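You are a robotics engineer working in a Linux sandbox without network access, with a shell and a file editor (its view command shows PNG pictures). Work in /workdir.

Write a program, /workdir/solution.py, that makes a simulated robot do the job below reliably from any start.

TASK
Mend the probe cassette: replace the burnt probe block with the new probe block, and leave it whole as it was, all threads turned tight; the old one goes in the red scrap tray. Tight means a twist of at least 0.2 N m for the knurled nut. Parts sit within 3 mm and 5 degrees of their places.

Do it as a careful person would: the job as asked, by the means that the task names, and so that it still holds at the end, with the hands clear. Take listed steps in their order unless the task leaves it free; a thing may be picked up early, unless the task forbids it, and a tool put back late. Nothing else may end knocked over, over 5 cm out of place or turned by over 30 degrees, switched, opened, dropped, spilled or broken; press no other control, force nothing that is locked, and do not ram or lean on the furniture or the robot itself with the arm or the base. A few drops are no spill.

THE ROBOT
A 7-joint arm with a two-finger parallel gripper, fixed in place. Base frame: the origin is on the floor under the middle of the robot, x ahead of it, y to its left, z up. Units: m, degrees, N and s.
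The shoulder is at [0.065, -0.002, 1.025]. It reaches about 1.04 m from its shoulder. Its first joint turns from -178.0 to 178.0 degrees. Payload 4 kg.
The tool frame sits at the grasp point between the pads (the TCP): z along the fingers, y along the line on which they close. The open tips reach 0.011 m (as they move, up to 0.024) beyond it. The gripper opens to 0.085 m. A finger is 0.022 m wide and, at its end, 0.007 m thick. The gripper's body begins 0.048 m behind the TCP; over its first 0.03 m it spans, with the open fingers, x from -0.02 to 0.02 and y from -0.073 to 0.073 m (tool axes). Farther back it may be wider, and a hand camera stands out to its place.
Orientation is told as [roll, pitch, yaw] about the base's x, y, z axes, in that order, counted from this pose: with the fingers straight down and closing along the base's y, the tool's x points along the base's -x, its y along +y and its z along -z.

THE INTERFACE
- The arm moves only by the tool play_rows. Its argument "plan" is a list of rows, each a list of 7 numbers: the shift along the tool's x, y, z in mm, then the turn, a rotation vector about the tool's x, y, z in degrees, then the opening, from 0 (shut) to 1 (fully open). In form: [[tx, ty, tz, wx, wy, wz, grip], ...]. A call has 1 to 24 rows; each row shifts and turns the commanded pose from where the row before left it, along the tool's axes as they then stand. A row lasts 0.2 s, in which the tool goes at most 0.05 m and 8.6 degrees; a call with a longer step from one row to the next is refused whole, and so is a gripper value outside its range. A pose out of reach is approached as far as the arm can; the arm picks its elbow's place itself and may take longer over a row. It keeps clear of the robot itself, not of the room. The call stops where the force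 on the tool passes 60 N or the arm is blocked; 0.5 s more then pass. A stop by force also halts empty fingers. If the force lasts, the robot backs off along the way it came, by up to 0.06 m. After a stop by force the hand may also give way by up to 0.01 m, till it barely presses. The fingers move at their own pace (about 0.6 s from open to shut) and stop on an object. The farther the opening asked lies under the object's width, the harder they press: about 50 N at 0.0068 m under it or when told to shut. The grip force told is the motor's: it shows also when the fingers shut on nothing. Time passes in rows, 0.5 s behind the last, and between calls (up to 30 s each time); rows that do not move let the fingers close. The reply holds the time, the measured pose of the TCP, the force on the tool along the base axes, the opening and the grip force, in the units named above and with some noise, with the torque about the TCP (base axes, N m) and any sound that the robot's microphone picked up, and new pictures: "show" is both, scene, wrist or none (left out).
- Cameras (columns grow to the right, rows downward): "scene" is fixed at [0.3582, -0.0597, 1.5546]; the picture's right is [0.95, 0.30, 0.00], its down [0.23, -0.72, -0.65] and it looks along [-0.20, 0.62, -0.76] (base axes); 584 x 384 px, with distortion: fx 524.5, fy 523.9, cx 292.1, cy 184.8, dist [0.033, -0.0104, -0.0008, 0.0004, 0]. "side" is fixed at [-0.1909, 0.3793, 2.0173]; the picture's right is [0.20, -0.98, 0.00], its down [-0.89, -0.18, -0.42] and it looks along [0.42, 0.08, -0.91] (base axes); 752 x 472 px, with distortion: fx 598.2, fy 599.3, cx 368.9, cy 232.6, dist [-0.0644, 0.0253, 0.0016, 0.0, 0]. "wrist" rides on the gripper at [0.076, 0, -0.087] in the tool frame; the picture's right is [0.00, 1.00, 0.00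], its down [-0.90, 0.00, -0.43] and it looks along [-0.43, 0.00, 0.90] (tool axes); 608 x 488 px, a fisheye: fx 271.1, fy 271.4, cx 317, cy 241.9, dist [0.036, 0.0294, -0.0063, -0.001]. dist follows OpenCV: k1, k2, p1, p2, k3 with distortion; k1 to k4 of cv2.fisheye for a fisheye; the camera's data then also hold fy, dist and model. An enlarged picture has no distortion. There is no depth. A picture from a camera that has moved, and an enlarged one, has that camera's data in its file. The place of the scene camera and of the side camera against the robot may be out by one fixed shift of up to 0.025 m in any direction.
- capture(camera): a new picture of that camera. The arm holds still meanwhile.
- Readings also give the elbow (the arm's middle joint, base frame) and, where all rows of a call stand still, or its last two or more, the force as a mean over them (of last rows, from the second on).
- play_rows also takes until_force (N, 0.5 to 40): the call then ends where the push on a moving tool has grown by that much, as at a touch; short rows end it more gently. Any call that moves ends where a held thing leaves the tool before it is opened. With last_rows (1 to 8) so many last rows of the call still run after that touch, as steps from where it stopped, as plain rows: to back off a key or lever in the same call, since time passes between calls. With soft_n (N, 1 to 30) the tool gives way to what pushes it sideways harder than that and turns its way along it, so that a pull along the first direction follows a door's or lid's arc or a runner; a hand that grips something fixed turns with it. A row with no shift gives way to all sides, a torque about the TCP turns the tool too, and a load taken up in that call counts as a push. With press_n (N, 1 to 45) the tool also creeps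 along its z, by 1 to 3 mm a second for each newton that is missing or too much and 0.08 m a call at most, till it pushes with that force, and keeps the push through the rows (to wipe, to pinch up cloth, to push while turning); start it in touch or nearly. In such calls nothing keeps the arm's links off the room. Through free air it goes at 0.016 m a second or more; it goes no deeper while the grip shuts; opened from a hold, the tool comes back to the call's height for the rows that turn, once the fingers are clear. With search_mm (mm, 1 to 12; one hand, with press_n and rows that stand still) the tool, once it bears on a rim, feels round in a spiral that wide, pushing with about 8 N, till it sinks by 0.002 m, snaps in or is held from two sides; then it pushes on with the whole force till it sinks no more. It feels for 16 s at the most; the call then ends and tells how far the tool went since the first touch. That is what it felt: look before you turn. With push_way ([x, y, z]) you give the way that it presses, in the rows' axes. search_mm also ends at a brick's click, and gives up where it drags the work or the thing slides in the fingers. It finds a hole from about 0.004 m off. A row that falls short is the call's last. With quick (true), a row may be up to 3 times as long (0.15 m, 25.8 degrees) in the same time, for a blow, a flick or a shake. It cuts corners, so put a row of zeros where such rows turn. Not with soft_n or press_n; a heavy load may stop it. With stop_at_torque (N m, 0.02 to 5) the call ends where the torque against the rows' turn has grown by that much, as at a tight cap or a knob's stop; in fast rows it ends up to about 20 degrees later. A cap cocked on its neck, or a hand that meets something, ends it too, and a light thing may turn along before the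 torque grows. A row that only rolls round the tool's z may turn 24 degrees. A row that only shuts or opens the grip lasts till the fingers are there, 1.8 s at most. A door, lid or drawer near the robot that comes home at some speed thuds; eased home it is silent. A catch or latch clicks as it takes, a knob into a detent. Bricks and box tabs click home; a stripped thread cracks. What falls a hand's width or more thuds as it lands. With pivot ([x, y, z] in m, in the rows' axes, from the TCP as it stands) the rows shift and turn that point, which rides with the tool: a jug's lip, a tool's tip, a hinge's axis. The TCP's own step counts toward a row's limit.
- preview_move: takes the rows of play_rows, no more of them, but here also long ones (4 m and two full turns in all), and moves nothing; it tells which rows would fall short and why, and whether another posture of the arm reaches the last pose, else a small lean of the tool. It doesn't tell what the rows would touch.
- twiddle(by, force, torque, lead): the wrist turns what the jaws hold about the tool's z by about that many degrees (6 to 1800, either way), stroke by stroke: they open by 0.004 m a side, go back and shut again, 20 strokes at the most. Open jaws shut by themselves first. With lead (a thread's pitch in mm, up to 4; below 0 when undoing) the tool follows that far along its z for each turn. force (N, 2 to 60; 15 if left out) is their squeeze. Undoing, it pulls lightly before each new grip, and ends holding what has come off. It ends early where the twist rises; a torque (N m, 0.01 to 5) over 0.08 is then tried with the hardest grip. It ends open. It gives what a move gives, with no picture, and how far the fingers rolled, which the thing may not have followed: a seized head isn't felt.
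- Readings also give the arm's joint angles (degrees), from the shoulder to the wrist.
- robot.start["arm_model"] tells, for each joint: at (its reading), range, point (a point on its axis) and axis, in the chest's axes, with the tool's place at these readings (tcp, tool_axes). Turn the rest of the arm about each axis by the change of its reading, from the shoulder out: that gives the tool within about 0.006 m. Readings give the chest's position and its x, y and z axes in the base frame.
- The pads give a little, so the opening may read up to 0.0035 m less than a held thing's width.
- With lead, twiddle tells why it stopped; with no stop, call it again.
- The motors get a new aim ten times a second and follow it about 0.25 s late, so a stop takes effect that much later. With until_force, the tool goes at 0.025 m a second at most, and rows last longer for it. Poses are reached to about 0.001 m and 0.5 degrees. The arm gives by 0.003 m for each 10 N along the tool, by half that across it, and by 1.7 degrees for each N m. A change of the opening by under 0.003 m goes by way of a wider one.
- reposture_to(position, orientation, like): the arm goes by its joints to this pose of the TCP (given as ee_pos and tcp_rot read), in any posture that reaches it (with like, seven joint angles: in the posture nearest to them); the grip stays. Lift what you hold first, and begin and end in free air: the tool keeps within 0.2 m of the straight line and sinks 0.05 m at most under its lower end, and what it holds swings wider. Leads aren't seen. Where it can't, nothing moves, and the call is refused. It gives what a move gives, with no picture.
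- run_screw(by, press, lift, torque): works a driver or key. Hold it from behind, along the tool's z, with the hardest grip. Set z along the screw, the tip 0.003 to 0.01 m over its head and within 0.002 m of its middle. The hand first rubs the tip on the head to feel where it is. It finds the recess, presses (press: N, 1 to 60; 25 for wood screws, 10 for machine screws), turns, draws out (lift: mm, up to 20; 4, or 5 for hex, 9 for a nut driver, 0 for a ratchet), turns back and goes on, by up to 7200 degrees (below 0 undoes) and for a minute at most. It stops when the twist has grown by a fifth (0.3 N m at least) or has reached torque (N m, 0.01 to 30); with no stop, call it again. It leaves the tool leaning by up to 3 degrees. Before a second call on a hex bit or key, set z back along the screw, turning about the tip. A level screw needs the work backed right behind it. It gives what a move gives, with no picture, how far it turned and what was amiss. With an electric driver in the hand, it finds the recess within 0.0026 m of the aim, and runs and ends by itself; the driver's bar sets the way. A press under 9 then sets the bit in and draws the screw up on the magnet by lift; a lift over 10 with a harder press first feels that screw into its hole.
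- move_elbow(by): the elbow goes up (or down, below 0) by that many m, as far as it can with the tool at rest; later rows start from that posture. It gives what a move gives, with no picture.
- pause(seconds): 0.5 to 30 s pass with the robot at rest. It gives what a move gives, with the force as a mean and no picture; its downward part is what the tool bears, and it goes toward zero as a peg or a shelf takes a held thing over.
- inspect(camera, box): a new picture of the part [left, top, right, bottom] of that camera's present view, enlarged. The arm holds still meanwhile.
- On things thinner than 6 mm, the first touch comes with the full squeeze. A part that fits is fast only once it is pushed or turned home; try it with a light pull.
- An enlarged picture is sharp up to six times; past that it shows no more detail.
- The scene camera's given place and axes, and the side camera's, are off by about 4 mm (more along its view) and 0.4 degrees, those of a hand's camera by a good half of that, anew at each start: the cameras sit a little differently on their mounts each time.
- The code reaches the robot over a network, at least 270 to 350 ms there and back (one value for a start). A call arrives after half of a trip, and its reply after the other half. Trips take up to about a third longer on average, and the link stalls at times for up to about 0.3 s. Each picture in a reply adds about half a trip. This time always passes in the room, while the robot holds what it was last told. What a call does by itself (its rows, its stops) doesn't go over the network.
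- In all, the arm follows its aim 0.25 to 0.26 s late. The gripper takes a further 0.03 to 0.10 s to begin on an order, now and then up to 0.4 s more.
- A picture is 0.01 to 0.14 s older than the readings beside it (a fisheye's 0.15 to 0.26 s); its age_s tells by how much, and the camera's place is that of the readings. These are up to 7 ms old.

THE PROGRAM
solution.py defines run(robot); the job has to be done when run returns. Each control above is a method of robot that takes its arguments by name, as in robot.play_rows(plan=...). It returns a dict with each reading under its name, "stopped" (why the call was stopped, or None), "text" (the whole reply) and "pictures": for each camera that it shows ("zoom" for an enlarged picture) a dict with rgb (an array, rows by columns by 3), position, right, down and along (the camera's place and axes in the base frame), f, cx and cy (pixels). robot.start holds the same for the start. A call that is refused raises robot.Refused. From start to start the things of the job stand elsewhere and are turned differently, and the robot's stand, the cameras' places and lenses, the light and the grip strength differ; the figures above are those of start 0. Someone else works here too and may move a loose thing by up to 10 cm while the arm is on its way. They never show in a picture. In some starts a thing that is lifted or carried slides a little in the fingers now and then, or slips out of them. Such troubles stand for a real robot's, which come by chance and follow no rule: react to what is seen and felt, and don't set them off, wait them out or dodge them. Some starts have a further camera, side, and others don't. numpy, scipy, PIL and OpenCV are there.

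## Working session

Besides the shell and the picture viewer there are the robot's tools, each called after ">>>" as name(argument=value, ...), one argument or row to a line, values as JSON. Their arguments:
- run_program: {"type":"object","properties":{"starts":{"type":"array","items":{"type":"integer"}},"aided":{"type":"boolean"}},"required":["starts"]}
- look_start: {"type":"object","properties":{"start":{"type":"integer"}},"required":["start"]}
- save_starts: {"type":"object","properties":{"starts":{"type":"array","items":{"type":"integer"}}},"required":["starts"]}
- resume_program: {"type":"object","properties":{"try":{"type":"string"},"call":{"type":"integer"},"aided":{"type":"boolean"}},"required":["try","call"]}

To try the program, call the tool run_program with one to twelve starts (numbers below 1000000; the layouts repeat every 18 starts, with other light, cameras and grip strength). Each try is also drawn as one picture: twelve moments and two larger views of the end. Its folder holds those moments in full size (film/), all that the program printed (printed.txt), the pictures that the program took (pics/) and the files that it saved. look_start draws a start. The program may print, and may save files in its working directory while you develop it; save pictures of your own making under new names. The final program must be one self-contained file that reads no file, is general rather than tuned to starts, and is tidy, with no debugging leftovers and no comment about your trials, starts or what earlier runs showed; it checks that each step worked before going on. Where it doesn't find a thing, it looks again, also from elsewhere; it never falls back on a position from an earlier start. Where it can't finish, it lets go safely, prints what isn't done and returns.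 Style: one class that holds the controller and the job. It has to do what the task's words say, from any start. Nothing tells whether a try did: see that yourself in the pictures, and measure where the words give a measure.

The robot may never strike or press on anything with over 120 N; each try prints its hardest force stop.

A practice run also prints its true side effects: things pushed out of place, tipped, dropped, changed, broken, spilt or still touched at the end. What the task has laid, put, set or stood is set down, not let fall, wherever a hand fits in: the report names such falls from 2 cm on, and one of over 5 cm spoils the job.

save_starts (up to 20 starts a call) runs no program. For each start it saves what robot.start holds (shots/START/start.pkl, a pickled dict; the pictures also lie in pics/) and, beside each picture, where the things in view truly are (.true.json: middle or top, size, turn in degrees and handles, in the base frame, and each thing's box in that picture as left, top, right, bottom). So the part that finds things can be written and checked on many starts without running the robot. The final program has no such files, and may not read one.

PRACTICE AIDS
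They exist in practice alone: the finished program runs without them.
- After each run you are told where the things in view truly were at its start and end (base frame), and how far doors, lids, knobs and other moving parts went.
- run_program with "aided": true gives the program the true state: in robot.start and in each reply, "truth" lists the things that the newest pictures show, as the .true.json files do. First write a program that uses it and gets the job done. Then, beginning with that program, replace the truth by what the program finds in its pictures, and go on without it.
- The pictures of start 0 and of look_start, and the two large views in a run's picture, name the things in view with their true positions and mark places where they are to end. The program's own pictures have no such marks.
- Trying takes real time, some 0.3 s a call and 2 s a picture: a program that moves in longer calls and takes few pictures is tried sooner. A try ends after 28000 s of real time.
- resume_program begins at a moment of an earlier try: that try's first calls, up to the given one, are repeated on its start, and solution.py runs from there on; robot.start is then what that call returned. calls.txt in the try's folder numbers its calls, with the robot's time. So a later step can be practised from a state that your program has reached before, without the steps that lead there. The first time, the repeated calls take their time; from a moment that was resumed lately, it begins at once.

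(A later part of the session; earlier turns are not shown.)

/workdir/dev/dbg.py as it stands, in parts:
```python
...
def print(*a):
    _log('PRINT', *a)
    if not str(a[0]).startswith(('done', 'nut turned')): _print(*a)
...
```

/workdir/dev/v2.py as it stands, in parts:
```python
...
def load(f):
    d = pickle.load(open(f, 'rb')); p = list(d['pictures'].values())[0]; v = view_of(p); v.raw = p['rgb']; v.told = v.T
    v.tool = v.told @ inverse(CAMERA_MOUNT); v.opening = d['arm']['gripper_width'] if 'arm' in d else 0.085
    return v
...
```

```bash
cd /workdir; python - <<'E'
import pickle,glob,numpy as np
for n in list(range(300,360)):
    try: s=pickle.load(open(f'shots/{n}/start.pkl','rb'))
    except Exception as e: print(n,e); continue
    if n==300: print(s.keys())
    ja=s.get('joint angles',s.get('joint_angles'))
    print(n,n%18,ja,s['ee_pos'],s['tcp_rot'],s.get('chest position'),np.round(s.get('chest axes')[0],2))
E
```

```text
dict_keys(['stopped', 'text', 'clock', 'ee_pos', 'tcp_rot', 'force', 'ft_torque', 'gripper_width', 'grip_force', 'joint angles', 'elbow', 'chest position', 'chest axes', 'pictures', 'arm_model'])
300 12 [79.8, 17.6, 0.4, 85.9, -0.1, 76.5, 100.6] [0.1373, 0.4259, 1.0428] [0.0, 0.0, 0.0] [0.0002, -0.0, 1.0246] [1. 0. 0.]
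301 13 [75.7, 14.9, 0.4, 82.2, -0.1, 82.9, 104.7] [0.1643, 0.4071, 1.083] [0.0, 0.0, 0.0] [-0.0001, -0.0001, 1.0248] [1. 0. 0.]
302 14 [72.3, 5.9, -0.6, 91.9, 0.0, 82.2, 107.0] [0.1629, 0.3392, 1.0913] [0.0, 0.0, 0.0] [-0.0001, -0.0001, 1.0247] [1. 0. 0.]
303 15 [58.4, 18.2, -2.5, 87.7, 0.8, 74.2, 119.0] [0.2739, 0.3765, 1.0294] [0.0, 0.0, 0.0] [-0.0, 0.0001, 1.0248] [1. 0. 0.]
304 16 [88.8, 8.3, -0.4, 91.4, 0.1, 80.3, 90.8] [0.0643, 0.3706, 1.0785] [0.0, 0.0, 0.0] [-0.0, 0.0001, 1.0249] [1. 0. 0.]
305 17 [65.7, 17.9, -1.2, 87.0, 0.4, 75.2, 113.1] [0.2311, 0.3977, 1.0354] [0.0, 0.0, 0.0] [-0.0001, -0.0002, 1.0247] [1. 0. 0.]
306 0 [1.8, 14.9, -31.2, 79.9, 7.7, 87.3, 147.5] [0.4266, 0.1713, 1.1089] [0.0, 0.0, 0.0] [0.0001, 0.0001, 1.025] [1. 0. 0.]
307 1 [79.5, 6.8, 0.1, 91.6, 0.0, 81.6, 100.5] [0.1243, 0.355, 1.0875] [0.0, 0.0, 0.0] [0.0002, 0.0002, 1.0247] [1. 0. 0.]
308 2 [56.6, 15.8, -1.1, 83.3, 0.2, 80.9, 122.3] [0.2875, 0.3588, 1.0705] [0.1, 0.0, 0.0] [0.0001, -0.0001, 1.0247] [1. 0. 0.]
309 3 [61.9, 16.8, -2.7, 83.2, 0.8, 80.1, 115.4] [0.2487, 0.3868, 1.0643] [0.0, 0.0, 0.0] [0.0002, -0.0, 1.0248] [1. 0. 0.]
310 4 [55.9, 16.6, -2.2, 87.3, 0.7, 76.1, 121.8] [0.2867, 0.3596, 1.0429] [0.0, 0.0, 0.0] [-0.0, -0.0002, 1.0248] [1. 0. 0.]
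311 5 [17.8, 27.3, -21.5, 74.4, 9.8, 80.0, 141.2] [0.4816, 0.252, 1.037] [0.0, 0.0, 0.0] [0.0001, -0.0, 1.0249] [1. 0. 0.]
312 6 [61.8, 17.1, -1.2, 86.1, 0.4, 76.8, 117.0] [0.2558, 0.382, 1.0461] [0.0, 0.0, 0.0] [-0.0001, -0.0, 1.0248] [1. 0. 0.]
313 7 [96.7, 20.7, 4.5, 78.9, -1.5, 80.4, 87.8] [0.0299, 0.4586, 1.0563] [0.1, -0.1, 0.0] [-0.0, -0.0002, 1.0247] [1. 0. 0.]
314 8 [-48.0, 36.8, -90.2, 82.9, 37.0, 95.8, 142.2] [0.46, 0.0047, 1.0918] [0.0, 0.0, 0.0] [0.0, -0.0001, 1.0247] [1. 0. 0.]
315 9 [93.3, 22.1, -5.2, 80.8, 2.0, 77.2, 81.4] [0.0041, 0.4599, 1.036] [0.0, 0.0, 0.0] [-0.0, -0.0, 1.0247] [1. 0. 0.]
316 10 [2.9, 15.2, -30.9, 83.3, 7.8, 83.6, 146.2] [0.4239, 0.1785, 1.0881] [0.0, 0.0, 0.0] [0.0001, -0.0001, 1.0248] [1. 0. 0.]
317 11 [-5.4, 30.1, -44.4, 67.5, 20.5, 90.0, 145.1] [0.5198, 0.1585, 1.0841] [0.0, 0.0, 0.0] [-0.0002, -0.0001, 1.0249] [1. 0. 0.]
318 12 [84.4, 15.0, 2.1, 78.4, -0.5, 86.6, 97.6] [0.1109, 0.4202, 1.1028] [0.0, 0.0, 0.0] [-0.0001, -0.0001, 1.0247] [1. 0. 0.]
319 13 [70.2, 5.4, -0.3, 90.9, 0.0, 83.7, 109.6] [0.1766, 0.3322, 1.0995] [0.0, 0.0, 0.0] [-0.0001, 0.0, 1.0246] [1. 0. 0.]
320 14 [94.7, 20.4, 3.4, 78.6, -1.1, 80.9, 88.7] [0.0402, 0.4578, 1.0601] [0.1, -0.1, 0.0] [0.0, 0.0, 1.0248] [1. 0. 0.]
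321 15 [-5.4, 18.8, -38.2, 93.4, 12.1, 72.0, 144.9] [0.4316, 0.1582, 1.0193] [0.0, 0.0, 0.0] [-0.0001, 0.0001, 1.0246] [1. 0. 0.]
322 16 [95.7, 23.1, -4.1, 83.7, 1.7, 73.3, 80.1] [-0.0094, 0.4598, 1.0126] [0.0, 0.0, 0.0] [0.0001, 0.0, 1.0247] [1. 0. 0.]
323 17 [79.5, 19.3, -3.9, 80.4, 1.3, 80.3, 96.6] [0.1198, 0.4438, 1.0598] [0.0, 0.0, 0.0] [-0.0, 0.0001, 1.0248] [1. 0. 0.]
324 0 [73.6, 19.0, -55.3, 84.9, 15.6, 84.2, 51.0] [-0.097, 0.3636, 1.085] [0.1, 0.0, 0.0] [0.0, -0.0001, 1.0249] [1. 0. 0.]
325 1 [74.5, 18.2, -53.3, 84.5, 14.7, 84.5, 52.3] [-0.0953, 0.3638, 1.088] [0.1, 0.0, 0.1] [-0.0001, -0.0, 1.0246] [1. 0. 0.]
326 2 [69.0, 18.5, -2.0, 86.9, 0.6, 74.6, 109.0] [0.205, 0.4114, 1.0311] [0.0, 0.0, 0.0] [0.0001, -0.0, 1.0247] [1. 0. 0.]
327 3 [62.7, 17.0, -1.5, 84.7, 0.5, 78.3, 115.7] [0.2486, 0.3869, 1.0543] [0.0, 0.0, 0.0] [0.0, -0.0, 1.0248] [1. 0. 0.]
328 4 [79.7, 6.8, -1.5, 89.0, 0.2, 84.2, 98.8] [0.1154, 0.358, 1.1015] [0.0, 0.0, 0.0] [-0.0001, 0.0001, 1.0248] [1. 0. 0.]
329 5 [26.9, 14.4, -16.0, 80.6, 3.9, 85.6, 137.3] [0.3799, 0.259, 1.0993] [0.0, 0.0, 0.0] [-0.0, 0.0003, 1.0249] [1. 0. 0.]
330 6 [38.2, 27.5, -2.1, 72.2, 1.0, 80.2, 139.8] [0.4489, 0.3213, 1.0353] [0.1, -0.1, 0.0] [0.0001, 0.0001, 1.0248] [1. 0. 0.]
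331 7 [64.1, 18.0, 0.6, 89.4, -0.2, 72.6, 116.5] [0.2494, 0.3864, 1.0214] [0.0, 0.0, 0.0] [0.0, -0.0001, 1.0247] [1. 0. 0.]
332 8 [65.1, 17.1, -0.6, 84.5, 0.2, 78.4, 114.4] [0.2378, 0.3936, 1.0541] [0.0, 0.0, 0.0] [-0.0001, 0.0002, 1.0248] [1. 0. 0.]
333 9 [15.5, 27.6, -24.6, 73.4, 11.2, 81.4, 140.7] [0.4837, 0.2477, 1.0438] [0.0, 0.0, 0.0] [0.0, -0.0001, 1.0249] [1. 0. 0.]
334 10 [74.9, 5.9, -0.5, 88.3, 0.0, 85.8, 104.6] [0.1492, 0.3453, 1.1111] [0.0, 0.0, 0.0] [-0.0, 0.0001, 1.0249] [1. 0. 0.]
335 11 [-3.0, 19.9, 35.8, 81.4, -11.6, 82.4, -141.4] [0.4538, -0.2034, 1.0669] [0.0, 0.0, 0.1] [0.0001, 0.0, 1.0249] [1. 0. 0.]
336 12 [61.6, 15.9, -3.1, 92.5, 0.9, 71.6, 115.1] [0.2399, 0.3717, 1.0206] [0.0, 0.0, 0.0] [-0.0001, 0.0001, 1.0246] [1. 0. 0.]
337 13 [121.5, -41.4, 82.7, 89.4, 41.2, 95.2, 143.4] [0.4607, -0.0368, 1.0683] [0.0, -0.1, 0.0] [-0.0001, -0.0002, 1.0249] [1. 0. 0.]
338 14 [-15.1, 25.8, -50.9, 84.3, 20.1, 79.4, 143.4] [0.4751, 0.1354, 1.0408] [0.0, 0.0, 0.0] [0.0001, 0.0001, 1.0247] [1. 0. 0.]
339 15 [32.0, 13.4, -6.1, 78.9, 1.4, 87.7, 142.0] [0.3885, 0.2457, 1.1123] [0.0, 0.0, 0.0] [0.0001, 0.0, 1.0248] [1. 0. 0.]
340 16 [52.1, 16.9, -0.7, 91.3, 0.2, 71.7, 127.2] [0.3147, 0.3352, 1.0193] [0.0, 0.0, 0.0] [0.0, -0.0, 1.0248] [1. 0. 0.]
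341 17 [-25.0, 13.6, -57.5, 88.2, 11.5, 84.4, 147.1] [0.4013, 0.1284, 1.0964] [0.1, -0.1, 0.0] [-0.0, -0.0002, 1.0247] [1. 0. 0.]
342 0 [73.3, 19.5, -57.6, 83.1, 16.4, 86.3, 49.5] [-0.102, 0.3622, 1.0953] [0.0, 0.0, 0.0] [-0.0001, -0.0, 1.0248] [1. 0. 0.]
343 1 [85.1, 23.0, -1.3, 83.1, 0.5, 73.8, 93.5] [0.0909, 0.4654, 1.015] [0.0, 0.0, 0.0] [-0.0001, 0.0, 1.0249] [1. 0. 0.]
344 2 [78.7, 14.2, -38.5, 85.1, 8.8, 83.8, 62.7] [-0.0634, 0.3707, 1.0913] [0.0, 0.0, 0.0] [-0.0001, 0.0, 1.0248] [1. 0. 0.]
345 3 [-24.6, 24.2, -63.2, 88.5, 21.7, 80.7, 139.9] [0.4419, 0.1272, 1.0533] [0.0, 0.0, 0.0] [0.0, 0.0, 1.0249] [1. 0. 0.]
346 4 [39.4, 11.6, -7.0, 96.0, 1.5, 72.5, 133.3] [0.3291, 0.272, 1.0333] [0.0, 0.0, 0.0] [0.0002, -0.0001, 1.0248] [1. 0. 0.]
347 5 [46.6, 15.5, -1.7, 88.2, 0.4, 76.3, 131.7] [0.3389, 0.3107, 1.0467] [0.1, 0.0, 0.0] [0.0001, -0.0, 1.0248] [1. 0. 0.]
348 6 [71.0, 19.4, -0.9, 89.1, 0.3, 71.6, 108.1] [0.1965, 0.4155, 1.0129] [0.0, 0.0, 0.0] [0.0001, -0.0001, 1.0248] [1. 0. 0.]
349 7 [1.6, 21.7, -36.1, 90.8, 13.3, 71.8, 140.1] [0.4381, 0.1945, 1.0109] [0.0, 0.0, 0.0] [-0.0001, 0.0001, 1.0248] [1. 0. 0.]
350 8 [37.0, 8.3, -6.3, 87.2, 0.9, 84.5, 136.7] [0.3343, 0.2515, 1.102] [0.0, 0.0, 0.0] [0.0, -0.0, 1.0246] [1. 0. 0.]
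351 9 [30.5, 16.6, -12.7, 92.8, 3.8, 71.0, 136.1] [0.3748, 0.2666, 1.017] [0.0, 0.0, 0.0] [-0.0001, -0.0, 1.0248] [1. 0. 0.]
352 10 [81.1, 19.4, -0.6, 82.7, 0.2, 77.8, 98.3] [0.1244, 0.4429, 1.0462] [0.1, 0.0, 0.0] [0.0, 0.0002, 1.0247] [1. 0. 0.]
353 11 [31.3, 31.0, -9.0, 70.3, 4.7, 79.1, 140.0] [0.4795, 0.3112, 1.0177] [0.0, 0.0, 0.0] [0.0001, -0.0001, 1.025] [1. 0. 0.]
354 12 [-32.3, 25.4, -64.2, 91.4, 23.2, 77.9, 145.4] [0.4528, 0.079, 1.0346] [0.0, 0.0, 0.0] [-0.0, 0.0, 1.0247] [1. 0. 0.]
355 13 [50.2, 15.0, 0.0, 84.1, 0.0, 80.9, 129.9] [0.3273, 0.323, 1.0722] [0.0, 0.0, 0.0] [0.0001, -0.0001, 1.0248] [1. 0. 0.]
356 14 [76.2, 19.0, -4.6, 81.2, 1.5, 79.9, 99.3] [0.1409, 0.4377, 1.0583] [0.0, 0.0, 0.0] [0.0002, -0.0, 1.0248] [1. 0. 0.]
357 15 [61.0, 16.4, -2.9, 81.4, 0.8, 82.3, 116.2] [0.2534, 0.3836, 1.0769] [0.0, 0.0, 0.0] [0.0001, 0.0001, 1.0245] [1. 0. 0.]
358 16 [67.4, 20.5, -62.9, 81.8, 18.2, 88.5, 50.8] [-0.0815, 0.3675, 1.1058] [0.1, 0.0, 0.0] [-0.0001, 0.0001, 1.0248] [1. 0. 0.]
359 17 [95.8, 22.1, -1.4, 81.9, 0.5, 76.0, 82.8] [0.0044, 0.4598, 1.0289] [0.0, 0.0, 0.0] [0.0, -0.0002, 1.025] [1. 0. 0.]
```

```bash
cd /workdir; sed -n 1,420p dev/p2.py
```

```text
# ---------------------------------------------------------------- the things of the job

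SEAT, SCRAP, ASIDE = "in its place", "in the scrap tray", "aside"
RESTS = [pose(turn=turn) for turn in ((0, 0, 0), (0, -90, 0), (90, 0, 0), (180, 0, 0))]
UPRIGHT, *SIDES, INVERTED = RESTS
WINDOW_STEPS = (-72, -36, 36, 72)

# How far a fit may shift a part (mm) and turn it (degrees).
FIXED = 0.01
FREE, HELD = (3, 3, 3, 6, 6, 4), (3, 1, 3, 1, 6, 1)
LEVEL, FLAT = (3, 3, 3, FIXED, FIXED, 4), (3, 3, FIXED, FIXED, FIXED, 4)
SUNK = (FIXED, 1, 3, FIXED, FIXED, 4)


def grips_of(sides, spots, bites, leans, cost=0):
    """Ways to hold a part: across each (bearing, width) of sides, at each of the spots. A bite tells
    how far the tips reach past the spot, and how far their middle stands beside it."""
    return [Record(width=width * MM, cost=cost + rank * 0.6 + abs(lean) / 200, floor=MM,
                   tool=hand_pose(np.array(spot) * MM, heading) @ pose(turn=(0, lean, 0))
                   @ pose((beside * MM, 0, past * MM - tip_reach(width * MM))))
            for (heading, width), spot, (rank, (past, beside)), lean
            in itertools.product(sides, spots, enumerate(bites), leans)]


def thing(name, body, colour, period=180, seat=(0, 0), clear=0, grips=(), tilts=(), repeats=()):
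    """A thing of the job. period is its symmetry in degrees; seat is its x and z in the cassette, and
    clear the height from which it is free of it; tilts are the turns by which it may lie after a
    fall, and repeats the shifts along it after which it looks much the same. at is its pose while
    that is known and it is at rest, last the latest pose known."""
    return Record(name=name, body=body, colour=colour, period=period, grips=grips, at=None, last=None,
                  seat=pose((seat[0] * MM, 0, seat[1] * MM)), rise=(clear - seat[1] + 4) * MM,
                  repeats=[pose((x * MM, 0, 0)) for x in repeats],
                  attitudes=[UPRIGHT] + [pose(turn=tilt) for tilt in tilts], small=body.radius < 0.05)


def block_at(name, x):
    """It is held by its body or, where there is no room for that, by its upper edge or its crown."""
    sides = [(0, 32), (180, 32), (90, 20), (-90, 20)]
    grips = (grips_of(sides, [(0, 0, 17)], [(7, 0), (4, 0), (1, 0)], range(-180, 180, 10))
             + grips_of(sides, [(0, 0, 14)], [(-5.5, 0)], (-90, 90), 20)
             + grips_of([(0, 24), (180, 24), (90, 12), (-90, 12)], [(0, 0, 27)], [(0.5, 0)], (0, -10, 10), 20))
    tilts = [turn for angle in (25, 60, 90) for turn in ((angle, 0, 0), (0, angle, 0))]
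    return thing(name, BLOCK, "pale", 180, (x, BLOCK_SEAT), POCKET_RIM, grips, tilts)


def nut_at(x):
    sides = [(heading, 25.1) for heading in range(0, 360, 30)]
    bites = [(8, 0), (4, 0), (1, 0), (-1, 4.5), (-1, -4.5)]
    grips = grips_of(sides, [(0, 0, 12.5)], bites, range(-180, 180, 10))
    tilts = [(0, angle, 0) for angle in (22, 47, 68, 90, 120, 150, 180)]
    return thing("knurled nut", NUT, "warm", 30, (x, THREAD_START), STUD_TIP, grips, tilts)


def retainer_plate():
    """It is held across its width or, where there is no room for that, by a web between its windows."""
    grips = (grips_of([(0, 44), (180, 44)], [(0, 0, 4)], [(2.5, 0), (0.5, 0)], (0, -10, 10))
             + grips_of([(90, 22), (-90, 22)], [(-18, 0, 4), (18, 0, 4)], [(0.5, 0)], [0], 20))
    tilts = [(angle, 0, 0) for angle in (10, 20, 32, 45, 60, 75)]
    return thing("retainer plate", RETAINER, "dark", 180, (0, RETAINER_SEAT), STUD_TIP, grips, tilts, WINDOW_STEPS)


def guide_plate():
    """It is held across its width or, where there is no room for that, by one of its rails."""
    rails = list(itertools.product((0, -25, 25), (-23.75, 23.75), [9]))
    grips = (grips_of([(0, 52), (180, 52)], [(0, 0, 4)], [(2.2, 0), (0.2, 0)], (0, -10, 10))
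             + grips_of([(0, 4.5), (180, 4.5)], rails, [(2.5, 0)], (0, -10, 10), 20))
    tilts = [(angle, 0, 0) for angle in (10, 20, 32, 45, 60, 75, 90, 160, 180)]
    return thing("guide plate", GUIDE, "warm", 180, (0, GUIDE_SEAT), STUD_TIP, grips, tilts, WINDOW_STEPS)


def rest_of(T):
    """The resting attitude that is nearest to this pose."""
    return max(RESTS, key=lambda rest: rest[2, :3] @ T[2, :3])


def resting(body, attitude, centre, level):
    """The body in this attitude, standing on the level, with its centre over the given point."""
    T = pose(centre - apply(attitude, body.centre)) @ attitude
    return raised(T, level - heights(body, T).min())


def twins(part, T):
    """The poses in which the part looks the same."""
    return [T @ flat((0, 0, 0), yaw) for yaw in range(0, 360, part.period)]


class Mender:
    """The controller and the job."""

    CELL, CELLS = 4 * MM, 300
    SWING = 240
    NUT_WIDTH, NUT_OPEN = 25.1 * MM, 36 * MM
    TIGHT, LEAST_TIGHT = 0.36, 0.25

    def __init__(self, robot):
        self.robot = robot
        self.held = self.hold = self.across = None
        self.doubt = False
        self.note(robot.start)
        self.order = STROKE
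        arm = robot.start["arm_model"]
        joints, tcp = np.array(arm["point"]), np.array(arm["tcp"])
        self.shoulder = robot.start["chest position"] + joints[1] @ np.array(robot.start["chest axes"])
        self.arm_length = np.linalg.norm(joints[3] - joints[1]) + np.linalg.norm(joints[5] - joints[3])
        self.hand_length = np.linalg.norm(tcp - joints[5])
        self.lens = view_of(robot.start["pictures"]["wrist"])
        self.mount, self.cast = inverse(self.tool) @ self.lens.T, bench_tint(self.lens)
        self.bench = self.ground = self.clutter = self.corner = None

        self.base = thing("cassette", BASE, "pale")
        self.tray = thing("scrap tray", TRAY, "red", 90)
        self.new = block_at("new probe block", 0)
        self.blocks = [block_at("old probe block", x) for x in POCKETS]
        self.retainer, self.guide = retainer_plate(), guide_plate()
        self.nuts = [nut_at(x) for x in STUDS]
        self.things = [self.base, self.tray, self.new, *self.blocks, self.retainer, self.guide, *self.nuts]
        self.burnt = None

    # ------------------------------------------------------------ the job

    def work(self):
        first, second = self.nuts
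        steps = [("find the cassette, the new block and the tray", self.survey),
                 ("take the first nut off", lambda: self.bring(first, ASIDE)),
                 ("take the second nut off", lambda: self.bring(second, ASIDE)),
                 ("take the guide plate off", lambda: self.bring(self.guide, ASIDE)),
                 ("take the retainer plate off", lambda: self.bring(self.retainer, ASIDE)),
                 ("tell the burnt block", self.examine_cassette),
                 ("put the burnt block in the tray", lambda: self.bring(self.burnt, SCRAP)),
                 ("seat the new block", lambda: self.bring(self.new, SEAT)),
                 ("put the retainer plate back", lambda: self.bring(self.retainer, SEAT)),
                 ("put the guide plate back", lambda: self.bring(self.guide, SEAT)),
                 ("tighten the first nut", lambda: self.fasten(first)),
                 ("tighten the second nut", lambda: self.fasten(second)),
                 ("check the whole", self.final_check)]
        try:
            while steps:
                steps[0][1]()
                print("done:", steps.pop(0)[0])
        except Exception as trouble:
            print(f"Stopped: {trouble}. Not done: {'; '.join(name for name, _ in steps)}.")
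        try:
            self.stand_clear()
        except self.robot.Refused as trouble:
            print(f"The hand could not be cleared: {trouble}.")

    def survey(self):
        self.find_cassette()
        self.calibrate()
        for part in (*self.blocks, self.retainer, self.guide, *self.nuts):
            part.at = part.last = self.base.at @ part.seat
        for nut in self.nuts:
            nut.at = raised(nut.at, (NUT_SEAT - THREAD_START) * MM)
        self.corner = self.base.at[:3, 3] - np.array([1, 1, 0]) * self.CELL * self.CELLS / 2
        self.ground = np.zeros((self.CELLS, self.CELLS), np.int8)
        self.seek(self.tray)
        self.seek(self.new)

    def examine_cassette(self):
        """Measures the opened cassette again and tells which of its blocks is burnt."""
        centre, home = apply(self.base.at, BASE.centre), self.home(self.base.at)
        along = home + wrap(bearing(self.base.at[:, 0]) - home, 180)
        for heading in (along, along - np.copysign(90, along - home), home):
            self.go(self.viewpoint(centre, 0.12, heading))
            view = self.look(centre, 0.115)
            fit = fit_edges(view, BASE, self.base.at, self.in_sight(self.base), FLAT)
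            lights = [crown_light(view, fit.at @ block.seat) for block in self.blocks]
            if fit.support > 0.6 and min(lights) < 0.6 * np.median(lights):
                self.base.at = fit.at
                for block in self.blocks:
                    block.at = block.last = fit.at @ block.seat
                self.burnt = self.blocks[int(np.argmin(lights))]
                self.burnt.name, self.new.seat = "burnt probe block", self.burnt.seat
                return
        raise RuntimeError("no block of the cassette looks burnt")

    def fasten(self, nut):
        for _ in range(4):
            self.bring(nut, SEAT)
            if self.screw_down(nut) and 0 < self.on_stud(nut) < NUT_SEAT + 2:
                return
        raise RuntimeError("a nut does not turn tight")

    def final_check(self):
        self.go(self.viewpoint(apply(self.base.at, WHOLE.centre), 0.16, self.home(self.base.at) + 45))
        if not all(self.measure(part) and self.lies(part, SEAT) for part in (self.guide, *self.nuts)):
            raise RuntimeError("the cassette does not look whole")
        self.seek(self.tray)
        self.measure(self.burnt)
        self.bring(self.burnt, SCRAP)

    def stand_clear(self):
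        """Sets down whatever is held and lifts the open hand away."""
        if self.held:
            self.lower(self.tool[2, 3] - self.bench, 4 * MM)
            self.held = None
            self.set_fingers(self.opening + 0.012)
        if self.bench is not None:
            self.move(raised(self.over(self.tool), 0.02))
        self.set_fingers(STROKE)

    # ------------------------------------------------------------ moving

    def note(self, reply):
        """Takes in a reply's readings, and notices when the held part has gone."""
        self.reading, self.opening, self.settled = reply, reply["gripper_width"], False
        self.tool = np.eye(4)
        self.tool[:3, :3] = Rotation.from_euler("xyz", reply["tcp_rot"], degrees=True).as_matrix() * [-1, 1, -1]
        self.tool[:3, 3] = reply["ee_pos"]
        if self.held and self.opening < self.order + 3 * MM:
            print(f"the {self.held.name} slipped out of the fingers")
            self.held.last, self.held = self.tool @ self.hold, None

    def play(self, steps, rest=0, **options):
        """Plays steps (a shift in mm and a turn each), then still rows. Tells whether all of them ran."""
        grip = float(np.clip(self.order / STROKE, 0, 1))
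        plan = [[*map(float, step), grip] for step in [*steps, *np.zeros((rest, 6))]]
        for first in range(0, len(plan), 24):
            self.note(self.robot.play_rows(plan=plan[first:first + 24], **options))
            if self.reading["stopped"]:
                return False
        return True

    def set_fingers(self, opening):
        self.order = opening
        self.play([], rest=1)

    def home(self, T):
        """The heading at which the last joint stands in the middle of its range."""
        return bearing(self.shoulder - T[:3, 3])

    def twist(self, T):
        """About what the last joint reads with the tool at this pose."""
        return wrap(heading_and_lean(T)[0] - self.home(T))

    def stretch(self, T):
        """How far the wrist would be from the shoulder, less the arm's length."""
        return np.linalg.norm(T[:3, 3] - T[:3, 2] * self.hand_length - self.shoulder) - self.arm_length

    def reaches(self, T):
        return -0.42 < self.stretch(T) < -0.006 and abs(self.twist(T)) < 155

    def path(self, goals, step):
        """Poses along straight lines from the measured pose, turning the way that the last joint allows."""
        here, poses = self.tool, []
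        joint = self.reading["joint angles"][-1]
        twist = joint + wrap(self.twist(here) - joint)
        for goal in goals:
            (heading, lean), end_lean = heading_and_lean(here), heading_and_lean(goal)[1]
            turn = self.twist(goal) - twist + wrap(self.home(goal) - self.home(here))
            start, way = here[:3, 3], goal[:3, 3] - here[:3, 3]
            count = int(max(np.linalg.norm(way) / step, (abs(turn) + np.linalg.norm(end_lean - lean)) / 8)) + 1
            poses += [hand_pose(start + way * share, heading + turn * share, lean + (end_lean - lean) * share)
                      for share in np.arange(1, count + 1) / count]
            here, twist = goal, self.twist(goal)
        return poses

    def move(self, *goals, step=0.035, **options):
        poses = self.path(goals, step)
        steps = [inverse(here) @ there for here, there in zip([self.tool] + poses, poses)]
        return self.play([[*step[:3, 3] / MM, *turn_of(step)] for step in steps], **options)

    def shift(self, way, step=0.035, **options):
        count = int(np.linalg.norm(way) / step) + 1
        return self.play([[*way @ self.tool[:3, :3] / MM / count, 0, 0, 0]] * count, **options)

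    def lower(self, depth, step, force=4):
        """Goes straight down by depth, or till something is touched."""
        return depth < MM / 2 or self.shift(-UP * depth, step, until_force=force)

    def align(self, goal, within=0.35 * MM):
        """Brings the tool to a nearby pose as exactly as the arm allows."""
        if not close(self.tool, goal, 3 * MM, 1):
            self.move(goal, rest=1)
        for _ in range(4):
            if close(self.tool, goal, within, within * 700):
                break
            error = inverse(self.tool) @ goal
            self.play([0.7 * np.r_[error[:3, 3] / MM, turn_of(error)].clip(-4, 4)])

    def hand_bodies(self, T, opening):
        load = [(self.held.body, T @ self.hold)] if self.held else []
        return [(fingers(opening), T), *load]

    def over(self, T, load=()):
        """The tool pose, lifted so that the hand and its load pass over all that is on the bench."""
        if self.bench is None:
            return T
        top = max([self.bench + STUD_TIP * MM] + [heights(*body).max() for body in self.standing()])
        bodies = [*self.hand_bodies(T, self.NUT_WIDTH), (WRIST, T), *load]
        return raised(T, max(0, top + 0.01 - min(heights(*body).min() for body in bodies)))

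    def travel(self, goal):
        """Goes up, across and down to a pose. Tells whether the hand got there with its load."""
        load = self.held
        path = [self.over(self.tool), self.over(goal), goal]
        distance, angle = apart(self.tool, goal)
        if distance > 3 * MM or angle > 1:
            self.move(*[T for T, before in zip(path, [self.tool] + path) if max(apart(T, before)) > 1e-4], rest=2)
        return self.held is load and apart(self.tool, goal)[0] < 0.01

    def headroom(self, T, things, spare):
        """How far the tool must rise from this pose to keep the hand and its load over the bench, over
        the shadows of these things, and over what is unknown."""
        body, load = self.held.body, T @ self.hold
        unknown = np.clip(4 * self.clutter[self.cell_of(apply(load, body.frame))].max(), 0, 0.06)
        lift = self.bench + unknown - heights(body, load).min()
        for outline, foot, _ in shadows([*self.hand_bodies(T, self.opening), (WRIST, T)], 0):
            lift = max([lift, self.bench - foot] + [top - foot for other, _, top in things if top - foot > lift
                                                    and cv2.intersectConvexConvex(outline, other)[0] > 0])
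        return max(0, lift + spare)

    def carry(self, goal, spare):
        """Takes the held part to over a pose, low over all that stands on the way, so that it cannot
        fall far; to or from the cassette's middle it goes square across. Tells whether it got there."""
        ends, goals = (self.tool, goal), [goal]
        places = [apply(inverse(self.base.at), (T @ self.hold)[:3, 3]) for T in ends]
        for end, here, there in zip(ends, places, places[::-1]):
            if np.hypot(*here[:2]) < 0.045 < np.hypot(*there[:2]):
                goals.insert(0, pose(self.base.at[:3, 1] * np.copysign(0.07, there[1])) @ end)
        low, things = min(self.tool[2, 3], goal[2, 3]), list(shadows(self.standing(), 5 * MM))
        poses = [raised(T, low - T[2, 3]) for T in (self.tool, *self.path(goals, 0.008))]
        lifts = maximum_filter1d([self.headroom(T, things, spare) for T in poses], 3)
        path = [raised(T, lift) for T, lift in zip(poses, lifts)]
        self.move(*path, raised(goal, max(0, path[-1][2, 3] - goal[2, 3])), step=0.015, until_force=10)
        return bool(self.held) and np.linalg.norm((self.tool - goal)[:2, 3]) < 0.01

    def flipped(self):
        return self.reading["joint angles"][5] * self.robot.start["joint angles"][5] < 0

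    def unwind(self):
        """Brings the arm, high over the bench, into a posture like that in which it began."""
        first = self.robot.start
        self.shift(UP * max(0, first["ee_pos"][2] - self.tool[2, 3]))
        for turn, share in itertools.product((0, -30, 30, -60, 60, -90, 90), (1, 0.7, 0.4, 0.1)):
            place = self.tool[:3, 3] + (first["ee_pos"] - self.tool[:3, 3]) * share
            with contextlib.suppress(self.robot.Refused):
                self.note(self.robot.reposture_to(position=place.tolist(), like=[*first["joint angles"][:-1], turn],
                                                  orientation=[0, 0, wrap(self.home(flat(place)) + turn)]))
                if not self.flipped():
                    return

    def go(self, goal):
        """Travels with the fingers wide open, unwinding the arm if its wrist has flipped or it falls short."""
        if self.order != STROKE:
            self.move(self.over(self.tool))
            self.order = STROKE
        if self.flipped() or not self.travel(goal):
            self.unwind()
            if not self.travel(goal):
                raise RuntimeError("the arm does not get to its goal")

    def viewpoint(self, target, depth, heading, lean=0, aside=0.0):
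        """A tool pose from which the hand camera sees the target past the fingers, depth beyond the TCP."""
        ahead = self.mount[0, 3] - (depth - self.mount[2, 3]) * np.tan(np.radians(10))
        T = hand_pose(target, heading) @ pose(turn=(0, lean, 0)) @ pose((-ahead, -aside, -depth))
        return self.leant_out(T, target)

    def leant_out(self, T, centre):
        """The tool pose, leant outward about the centre as far as the arm's reach needs it."""
        axis = np.cross(centre - self.shoulder, UP)
        for _ in range(12):
            if self.stretch(T) < -0.02:
                break
            T = turned(T, centre, 4 * axis / np.linalg.norm(axis))
        return T

    # ------------------------------------------------------------ seeing

    def picture(self, call, **arguments):
        if not self.settled:
            self.play([], rest=3)
            self.settled = True
        view = view_of(*call(camera="wrist", **arguments)["pictures"].values())
        view.tool, view.T = self.tool, self.tool @ self.mount
        return view

    def capture(self):
        return self.picture(self.robot.capture)

    def look(self, centre, half):
        """An enlarged picture of all within half of the centre."""
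        self.lens.T = self.tool @ self.mount
        size = np.array(self.lens.rgb.shape[1::-1])
        reach = np.clip(np.arctan2(half, np.linalg.norm(centre - self.lens.T[:3, 3])) * self.lens.K[0, 0], 30, 200)
        middle = project(self.lens, centre)[0].clip(reach + 1, size - reach - 2)
        return self.picture(self.robot.inspect, box=[int(v) for v in (*middle - reach, *middle + reach)])

    def standing(self, but=None):
        return [(part.body, part.at) for part in self.things if part.at is not None and part is not but]

    def in_sight(self, but=None):
        """All bodies that may hide something."""
        hand = self.hand_bodies(self.tool, self.opening)
        return self.standing(but) + (hand[:1] if but is self.held else hand)

    def lookouts(self):
        """Sets of pictures in which to search for the cassette: those of the start, then new ones."""
        yield [view_of(picture) for picture in self.robot.start["pictures"].values()]
        height, facing = self.robot.start["ee_pos"][2], self.home(self.tool) + 180
        for turn in (0, -40, 40, -80, 80, -120, 120):
            place = apply(flat([*self.shoulder[:2], height], facing + turn), (0.45, 0, 0))
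            if self.travel(hand_pose(place, facing + turn + 180)):
                yield [self.capture(), view_of(self.robot.capture(camera="scene")["pictures"]["scene"])]

    def sightings(self, views):
        found = [entry for view in views for entry in cassette_sightings(view, bench_tint(view))]
        return [T for misfit, T in sorted(found, key=lambda entry: entry[0])
                if misfit < 0.04 and np.linalg.norm(T[:3, 3] - self.shoulder) < self.arm_length + 0.25]

    def see_whole(self, guess, reach):
        """The closed cassette's pose as the hand camera shows it, and that picture."""
        centre, others = apply(guess, WHOLE.centre), self.in_sight()
        view = self.look(centre, 0.115)
        guesses = [turned(raised(guess, up), centre, (0, 0, yaw)) for yaw in (-3, 0, 3) for up in (-0.008, 0, 0.008)]
        fits = [fit_edges(view, WHOLE, T, others, FREE)
                for T in slide_to_edges(view, WHOLE, guesses, others, reach)[:4]]
        best = max((fit for fit in fits if fit.support > 0.6), key=lambda fit: fit.support, default=None)
```

```bash
cd /workdir; sed -n 420,760p dev/p2.py
```

```text
        best = max((fit for fit in fits if fit.support > 0.6), key=lambda fit: fit.support, default=None)
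        return best and best.at, view

    def find_cassette(self):
        for views in self.lookouts():
            for guess in self.sightings(views)[:2]:
                centre = apply(guess, LID.centre)
                if not self.travel(self.viewpoint(centre, max(0.23, self.tool[2, 3] - centre[2]), self.home(guess))):
                    continue
                view = self.capture()
                self.cast = bench_tint(view)
                for closer in self.sightings([view])[:2]:
                    found = self.see_whole(closer, 0.02)[0]
                    if found is not None:
                        self.base.at = flat(found[:3, 3], bearing(found[:, 0]))
                        return
        raise RuntimeError("the cassette is not to be seen")

    def calibrate(self):
        """Sees the cassette from several sides, and so finds both its pose and the camera's on the hand."""
        start, self.base.at = self.base.at, None
        centre, home, seen = apply(start, LID.centre), self.home(start), []
        for turn, depth, lean, aside in ((-90, 0.11, 20, 0.03), (-90, 0.12, -20, -0.03), (0, 0.11, 0, 0),
                                         (90, 0.17, 0, 0.04), (90, 0.11, 20, -0.03), (90, 0.12, -20, 0)):
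            self.go(self.viewpoint(centre, depth, home + turn, lean, aside))
            found, view = self.see_whole(start, 0.03)
            if found is not None:
                seen.append((view.tool, apply(inverse(view.T) @ found, WHOLE.corners)))
        if len(seen) < 4:
            raise RuntimeError("the cassette cannot be measured")

        def unknowns(x):
            return self.mount @ pose(x[:3] * MM, x[3:6]), start @ flat(x[6:9] * MM, x[9])

        def misfit(x):
            mount, cassette = unknowns(x)
            pairs = [(apply(inverse(tool @ mount) @ cassette, WHOLE.corners), points) for tool, points in seen]
            angles = [(a[:, :2] / a[:, 2:] - b[:, :2] / b[:, 2:]).ravel() for a, b in pairs]
            return np.r_[np.concatenate(angles) / 0.002, x[:3] / 3, x[3:6] / 0.5]

        self.mount, self.base.at = unknowns(least_squares(misfit, np.zeros(10), loss="soft_l1").x)
        self.bench = self.base.at[2, 3]

    def leeway(self, view, T):
        """How far a pose that was found in one picture may be out along the line of sight."""
        return 0.017 * np.linalg.norm(T[:3, 3] - view.T[:3, 3])

    def recognise(self, view, part, guesses, reach, spread=FREE, axes=np.eye(4), tries=4, check=None):
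        """The part's fit to the picture, found from these guesses; None if it is not there."""
        others, mask = self.in_sight(part), colours(view, self.cast)[part.colour]
        fits = [fit_edges(view, part.body, guess, others, spread, axes)
                for guess in slide_to_edges(view, part.body, guesses, others, reach)[:tries]]
        fits += [fit_edges(view, part.body, best.at @ step, others, spread, axes)
                 for best in sorted(fits, key=lambda fit: -fit.merit)[:1] for step in part.repeats]
        for fit in sorted(fits, key=lambda fit: -fit.merit):
            if (fit.support > 0.62 and heights(part.body, fit.at).min() > self.bench - 2 * self.leeway(view, fit.at)
                    and colour_share(view, mask, part.body, fit.at, others) > max(0.3, 2.5 * (0.82 - fit.support))
                    and (not check or check(view, part, fit.at))):
                return fit
        return None

    def credible(self, view, part, T):
        """Whether most of the part would be in sight at this pose, and nothing else stands there."""
        shown, whole = (len(visible_edges(view, part.body, T, others)[0]) for others in (self.in_sight(part), []))
        taken = any(gap_between(part.body, T, body, B) < -self.leeway(view, T)
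                    or (body is part.body and apart(T, B)[0] < 0.01) for body, B in self.standing(part))
        burnt = part is self.new and tilt_of(T) < 25 and crown_light(view, T) < 0.4
        framed = in_picture(view, project(view, apply(T, part.body.corners))).mean()
        return framed > 0.8 and shown > 0.6 * whole and not taken and not burnt

    def keep(self, view, part, fit):
        """Notes where a part was seen: exactly level, and on its stud or on its floor, if that suits
        the picture too."""
        body, found = part.body, fit.at
        if abs(found[2, 2]) < 0.7:
            found = max(twins(part, found), key=lambda T: T[2, :2].max())
        elif part.last is not None:
            found = min(twins(part, found), key=lambda T: apart(T, part.last)[1])
        rest, centre, seat = rest_of(found), apply(found, body.centre), self.base.at @ part.seat
        attitude = flat((0, 0, 0), bearing((found @ inverse(rest))[:, 0])) @ rest
        level, spread = pose(centre - apply(attitude, body.centre)) @ attitude, LEVEL
        sight, to_seat = sight_line(view, centre), (seat - level)[:3, 3] * (1, 1, 0)
        seated = np.linalg.norm(to_seat) < 4 * MM
        floor = seat[2, 3] if seated else self.bench + TRAY_FLOOR * MM * self.in_tray(part, found)
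        gap = heights(body, level).min() - floor
        if seated and body is NUT:
            level, spread = pose(sight * (to_seat @ sight) / (sight @ sight - 0.97)) @ level, SUNK
        elif -2 < gap / self.leeway(view, level) < 1:
            level, spread = pose(-gap * sight) @ level, FLAT
        if np.ptp(heights(body, found) - heights(body, level)) < (5 if part.small else 3.3) * MM:
            exact = fit_edges(view, body, level, self.in_sight(part), spread, flat(centre, bearing(sight)), NARROW)
            found = exact.at if exact.support > fit.support - 0.15 else found
        part.at = part.last = found

    def measure(self, part):
        """Looks at a part where it is believed to be. If it is not there, its place is unknown."""
        if part.at is None:
            return False
        centre, radius = apply(part.at, part.body.centre), part.body.radius
        view = self.look(centre, 1.2 * radius + 0.015)
        guesses = [turned(part.at, centre, (0, 0, yaw)) for yaw in np.arange(-15, 16, 3)]
        fit, part.at = self.recognise(view, part, guesses, 0.5 * radius + 0.004), None
        if fit:
            self.keep(view, part, fit)
        return bool(fit)

    def measure_around(self, part):
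        """Looks again at the loose things beside a part, which it may have pushed as it fell."""
        for other in self.things:
            if (other is not part and other.at is not None and not self.near_cassette(other.at[:3, 3], 5 * MM)
                    and gap_between(part.body, part.at, other.body, other.at) < 0.02):
                self.measure(other)

    def stations(self, part):
        """Viewpoints for a search: over where the part was last, then round about the cassette."""
        offsets = [(0, 0), (-0.2, 0), (0.2, 0), (0, 0), (-0.35, 0), (0.35, 0), (-0.2, 0), (0.2, 0)]
        targets = [apply(self.base.at, (x, y, 0)) for x, y in offsets]
        if part.last is not None:
            targets[:0] = [np.array([*part.last[:2, 3], self.bench])] * 3
        views = [self.viewpoint(target, 0.24, self.home(flat(target)) + turn)
                 for target, turn in zip(targets, itertools.cycle((0, 90, -90)))]
        return filter(self.reaches, views)

    def leads(self, view, part):
        """Places on the bench where a patch of the part's colour and size shows, the likeliest first."""
        masks, body = colours(view, self.cast), part.body
        alike = [(other.body, other.at) for other in self.things
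                 if other.at is not None and other.colour == part.colour]
        known = cv2.dilate(np.uint8(cover(view, alike + self.hand_bodies(self.tool, self.opening))), np.ones((5, 5)))
        bare = cv2.medianBlur(np.uint8(masks["bench"] | cover(view, self.standing())), 5) > 0
        height = view.T[2, 3] - self.bench
        mask = masks[part.colour] & (known == 0) & enclosed(bare, body.radius / height * view.K[0, 0])
        footprint, places = np.prod(np.ptp(body.corners, axis=0)[:2]), []
        for outline in blobs(cv2.morphologyEx(np.uint8(mask), cv2.MORPH_OPEN, np.ones((3, 3))), 20):
            points = on_level(view, outline, self.bench + body.centre[2])
            middle = np.array([*cv2.minAreaRect(points[:, :2].astype(np.float32))[0], points[0, 2]])
            if (0.2 < cv2.contourArea(points[:, :2].astype(np.float32)) / footprint < 4
                    and np.linalg.norm(middle - view.T[:3, 3]) < 1.7 * height):
                places.append(middle)
        near = (self.base.at if part.last is None else part.last)[:3, 3]
        return sorted(places, key=lambda place: np.linalg.norm(place - near))[:4]

    def identify(self, part, place, reach):
        """Looks closely about a place for the part, lying in any way that it can."""
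        body, levels, guesses = part.body, [0], []
        view = self.look(place, 1.1 * body.radius + reach)
        if self.near_cassette(place, reach + 0.02) and part is not self.tray:
            levels += [BLOCK_SEAT, 32, NUT_SEAT]
        for attitude, level in itertools.product(part.attitudes[:1 if part.last is None else None], levels):
            yaws = np.arange(0, part.period if abs(attitude[2, 2]) > 0.99 else 360, 10 if part.small else 3)
            if not part.small and (level or attitude is not UPRIGHT):
                yaws = yaws[np.abs(wrap(yaws - bearing(part.last[:, 0]), 180)) < 14]
            floor = self.bench + level * MM
            height = apply(resting(body, attitude, place, floor), body.centre)[2]
            centre = on_level(view, project(view, place), height)[0]
            guesses += [resting(body, flat((0, 0, 0), yaw) @ attitude, centre, floor) for yaw in yaws]
        fit = self.recognise(view, part, guesses, reach, tries=24, check=self.credible)
        if fit:
            self.keep(view, part, fit)
        return bool(fit)

    def confirm(self, part):
        """Measures a part that was seen from afar again, from nearby."""
        centre, depth = apply(part.at, part.body.centre), 0.07 + 0.7 * part.body.radius
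        views = [self.viewpoint(centre, depth, self.home(part.at) + turn) for turn in (-90, -45, 0, 45, 90)]
        for view in sorted(filter(self.reaches, views), key=self.strain)[:2]:
            believed = part.at
            self.go(self.over(view))
            if self.measure(part):
                self.chart(self.capture())
                return True
            part.at = believed
        return False

    def seek(self, part):
        """Finds a part whose place is unknown, from one viewpoint after another."""
        last = part.last
        for station in self.stations(part):
            part.at = None
            self.go(station)
            view = self.capture()
            self.chart(view)
            places = [(place, 0.4 * part.body.radius + 0.008) for place in self.leads(view, part)]
            if last is not None:
                places.append((np.array([*apply(last, part.body.centre)[:2], self.bench + 0.025]), 0.04))
            for place, reach in places:
                self.go(station)
                if self.identify(part, place, reach) and self.confirm(part):
                    return
                part.at, part.last = None, last
        raise RuntimeError(f"the {part.name} is not to be found")

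    # ------------------------------------------------------------ the chart of the bench

    def cell_of(self, points):
        cells = np.rint((points - self.corner)[..., :2] / self.CELL).astype(int).clip(0, self.CELLS - 1)
        return cells[..., 0], cells[..., 1]

    def cell_places(self, stride=1):
        index = np.arange(0, self.CELLS, stride)
        return self.corner + np.stack(np.meshgrid(index, index, [0], indexing="ij"), -1)[:, :, 0] * self.CELL

    def chart(self, view):
        """Notes in ground where bare bench shows (1) and where something unknown does (-1), and in
        clutter how deep each place lies within the unknown."""
        places, eye = self.cell_places(), view.T[:3, 3]
        pixels = project(view, places).reshape(self.CELLS, self.CELLS, 2)
        known = cv2.dilate(np.uint8(cover(view, self.in_sight())), np.ones((7, 7)))
        bare = cv2.medianBlur(np.uint8(colours(view, self.cast)["bench"]), 5)
        seen = (in_picture(view, pixels) & (sample(known, pixels) == 0)
                & (np.linalg.norm(pixels - view.K[:2, 2], axis=2) < 0.46 * view.rgb.shape[1])
                & (np.linalg.norm(places - eye, axis=2) < 1.7 * (eye[2] - self.bench)))
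        self.ground[seen] = np.where(sample(bare, pixels) > 0.5, 1, -1)[seen]
        self.ground[self.footprints()] = 0
        self.clutter = (depth_in(self.ground < 0) - depth_in(self.ground >= 0)) * self.CELL

    def footprints(self, but=None):
        mask = np.zeros(self.ground.shape, np.uint8)
        for body, T in self.standing(but):
            cells = np.stack(self.cell_of(apply(T, body.corners))[::-1], 1).astype(np.int32)
            cv2.fillConvexPoly(mask, cv2.convexHull(cells), 1)
        return mask > 0

    def free_places(self, part, attitude):
        """Poses on bare bench where the part can be set down with room around it, each with its cost.
        A part that is yet to be righted gets a new, wide place, and lies across the arm's way."""
        body, upright = part.body, attitude is UPRIGHT
        places = self.cell_places(4 if upright else 8).reshape(-1, 3)
        room = depth_in((self.ground > 0) & ~self.footprints(part)) * self.CELL
        if part.small:
            yaws, room = range(0, 360, 30), room[self.cell_of(places)] - body.radius
        else:
            yaws = [bearing(self.base.at[:, 0])]
            outline = apply(flat((0, 0, 0), yaws[0]), body.frame[::3])
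            room = room[self.cell_of(places[:, None] + outline)].min(1)
        way, out = (np.linalg.norm((places - point)[:, :2], axis=1) for point in (part.last[:3, 3], self.shoulder))
        cost = way + 4 * (0.045 - room).clip(0) + 2 * (out - self.arm_length + 0.14).clip(0) + 2 * (0.4 - out).clip(0)
        if not upright:
            cost += (way < 0.04) - 0.7 * way + 3 * (0.1 - room).clip(0) + 2 * (out - self.arm_length + 0.2).clip(0)
        elif self.near_cassette(part.last[:3, 3], 0.01) and body is NUT:
            cost += np.abs(apply(inverse(self.base.at), places)[:, 1])
        best = [i for i in np.argsort(cost) if room[i] > 0.02][:24]
        goals = [(cost[i] * 20, resting(body, flat((0, 0, 0), yaw) @ attitude, places[i], self.bench))
                 for i in best for yaw in yaws]
        return [(cost, T) for cost, T in goals if abs(flat((0, 0, 0), self.home(T))[:, 0] @ T[:, 2]) < 0.55]

    def near_cassette(self, point, distance):
        return gap_to(apply(inverse(self.base.at), [(*point[:2], self.bench)]), BASE) < distance

    # ------------------------------------------------------------ planning

    def strain(self, T):
        """What speaks against a tool pose: lean, twist, stretch, and the hand over unknown things,
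        which are taken to rise steeply from their borders."""
        corners = apply(T, np.vstack([WRIST.corners, fingers(0.05).corners]))
        intrusion = (2 * self.clutter[self.cell_of(corners)] - corners[:, 2] + self.bench).max()
        return (lean_of(T) / 10 + (self.twist(T) / 120) ** 2
                + max(0, self.stretch(T) + 0.035) * 100 + max(0, intrusion + 0.04) * 100)

    def opening_for(self, part, at, grip):
        """How wide the fingers can open round the part at this pose; None if the hand does not fit."""
        T = at @ grip.tool
        if not (self.reaches(T) and self.reaches(raised(self.over(T, [(part.body, at)]), 0.01))):
            return None
        if min(heights(body, T).min() for body in (fingers(grip.width), WRIST)) < self.bench + grip.floor:
            return None
        near = [(body, B) for body, B in self.standing(part)
                if np.linalg.norm(apply(B, body.centre) - T[:3, 3]) < body.radius + 0.15]
        for opening in (grip.width + 0.016, grip.width + 0.008):
            if gap_between(fingers(opening), T, part.body, at) > -MM and all(
                    gap_between(hand, T, *other) > 1.2 * MM
                    for hand in (fingers(opening), fingers(grip.width), WRIST) for other in near):
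                return opening
        return None

    def aims(self, part, where):
        """Sets of (cost, pose) to which the part may be taken, each with the lean allowed there: first
        those that end the errand, then places on the bench, from which it can be gripped anew."""
        if where == SEAT:
            seat = self.base.at @ part.seat
            yield SEAT, 21, [(0, T) for T in (twins(part, seat) if part.small else [seat])]
        if where == SCRAP and self.tray.at is not None:
            yield SCRAP, 35, [(np.hypot(x, y) / 15, self.tray.at @ flat(np.array([x, y, TRAY_FLOOR]) * MM, yaw))
                              for x, y in itertools.product((0, -20, 20), repeat=2) for yaw in range(0, 360, 30)]
        sides = [T for side in SIDES for T in twins(part, side)]
        for attitude in [UPRIGHT, *sides, INVERTED] if part.small else [UPRIGHT]:
            if tilt_of(attitude) < tilt_of(part.last) + 60:
                yield ASIDE, 61, self.free_places(part, attitude)

    def best_aim(self, part, grip, lean, goals):
        if goals and lean_of(goals[0][1] @ grip.tool) < lean:
            goals = [(cost, T) for cost, T in goals if self.reaches(T @ grip.tool)]
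            for _, goal in sorted(goals, key=lambda entry: entry[0] + self.strain(entry[1] @ grip.tool))[:30]:
                opening = self.opening_for(part, goal, grip)
                if opening:
                    return goal, opening
        return None

    def grips_for(self, part):
        """The grips that suit the way the part lies, the best first."""
        steep = 5 if self.on_stud(part) else 61
        tools = [(grip, part.at @ grip.tool) for grip in part.grips]
        ranked = [(grip.cost + self.strain(T) + 5 * abs(T[2, 1]), grip)
                  for grip, T in tools if lean_of(T) < steep and abs(T[2, 1]) < 0.6]
        return [grip for _, grip in sorted(ranked, key=lambda entry: entry[0])]

    def choose_grip(self, part, where):
        """The best grip with which the part can be both taken and brought on its way, and the opening
        for it; None if there is no such grip."""
        grips = self.grips_for(part)
        openings = functools.lru_cache(None)(lambda index: self.opening_for(part, part.at, grips[index]))
        for _, lean, goals in self.aims(part, where):
            for index, grip in enumerate(grips):
                if goals and lean_of(goals[0][1] @ grip.tool) < lean and openings(index):
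                    if self.best_aim(part, grip, lean, goals):
                        return grip, openings(index)
        return None

    def crowding(self, part, at, margin):
        """The area in mm2 that other things take up within margin of the part at this pose."""
        corners = apply(at, part.body.corners)
        own = outline_of(corners, margin)
        return sum(max(0, cv2.intersectConvexConvex(own, other)[0])
                   for other, _, top in shadows(self.standing(part), 0) if top > corners[:, 2].min() + 3 * MM)

    def nudges(self, part):
        """Ways to push the part: a cost, a pose for the shut fingers just beside it, and the push."""
        hand, others, home = fingers(0), self.standing(part), self.home(part.at)
        centre, top = apply(part.at, part.body.centre), heights(part.body, part.at).max()
        jam = self.crowding(part, part.at, 0) + 60
        for angle, turn, bite in itertools.product(range(0, 360, 15), (-90, 0), (4, 10)):
            way, tip = flat((0, 0, 0), angle)[:3, 0], np.array([*centre[:2], top - bite * MM])
            T = self.leant_out(hand_pose(tip + UP * tip_reach(0), home + wrap(angle + turn - home, 180)), tip)
            while gap_between(hand, T, part.body, part.at) < 1.5 * MM:
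                T = pose(-way * MM) @ T
            cost = self.strain(T) + 50 * np.linalg.norm((T[:3, 3] - centre)[:2]) - bite / 10
            for length in range(0, 61, 6):
                push = way * length * MM
                tool, there = pose(push) @ T, pose(push) @ part.at
                if (not self.reaches(tool) or heights(hand, tool).min() < self.bench + MM
                        or any(gap_between(body, tool, *other) < 1.2 * MM for body in (hand, WRIST) for other in others)
```

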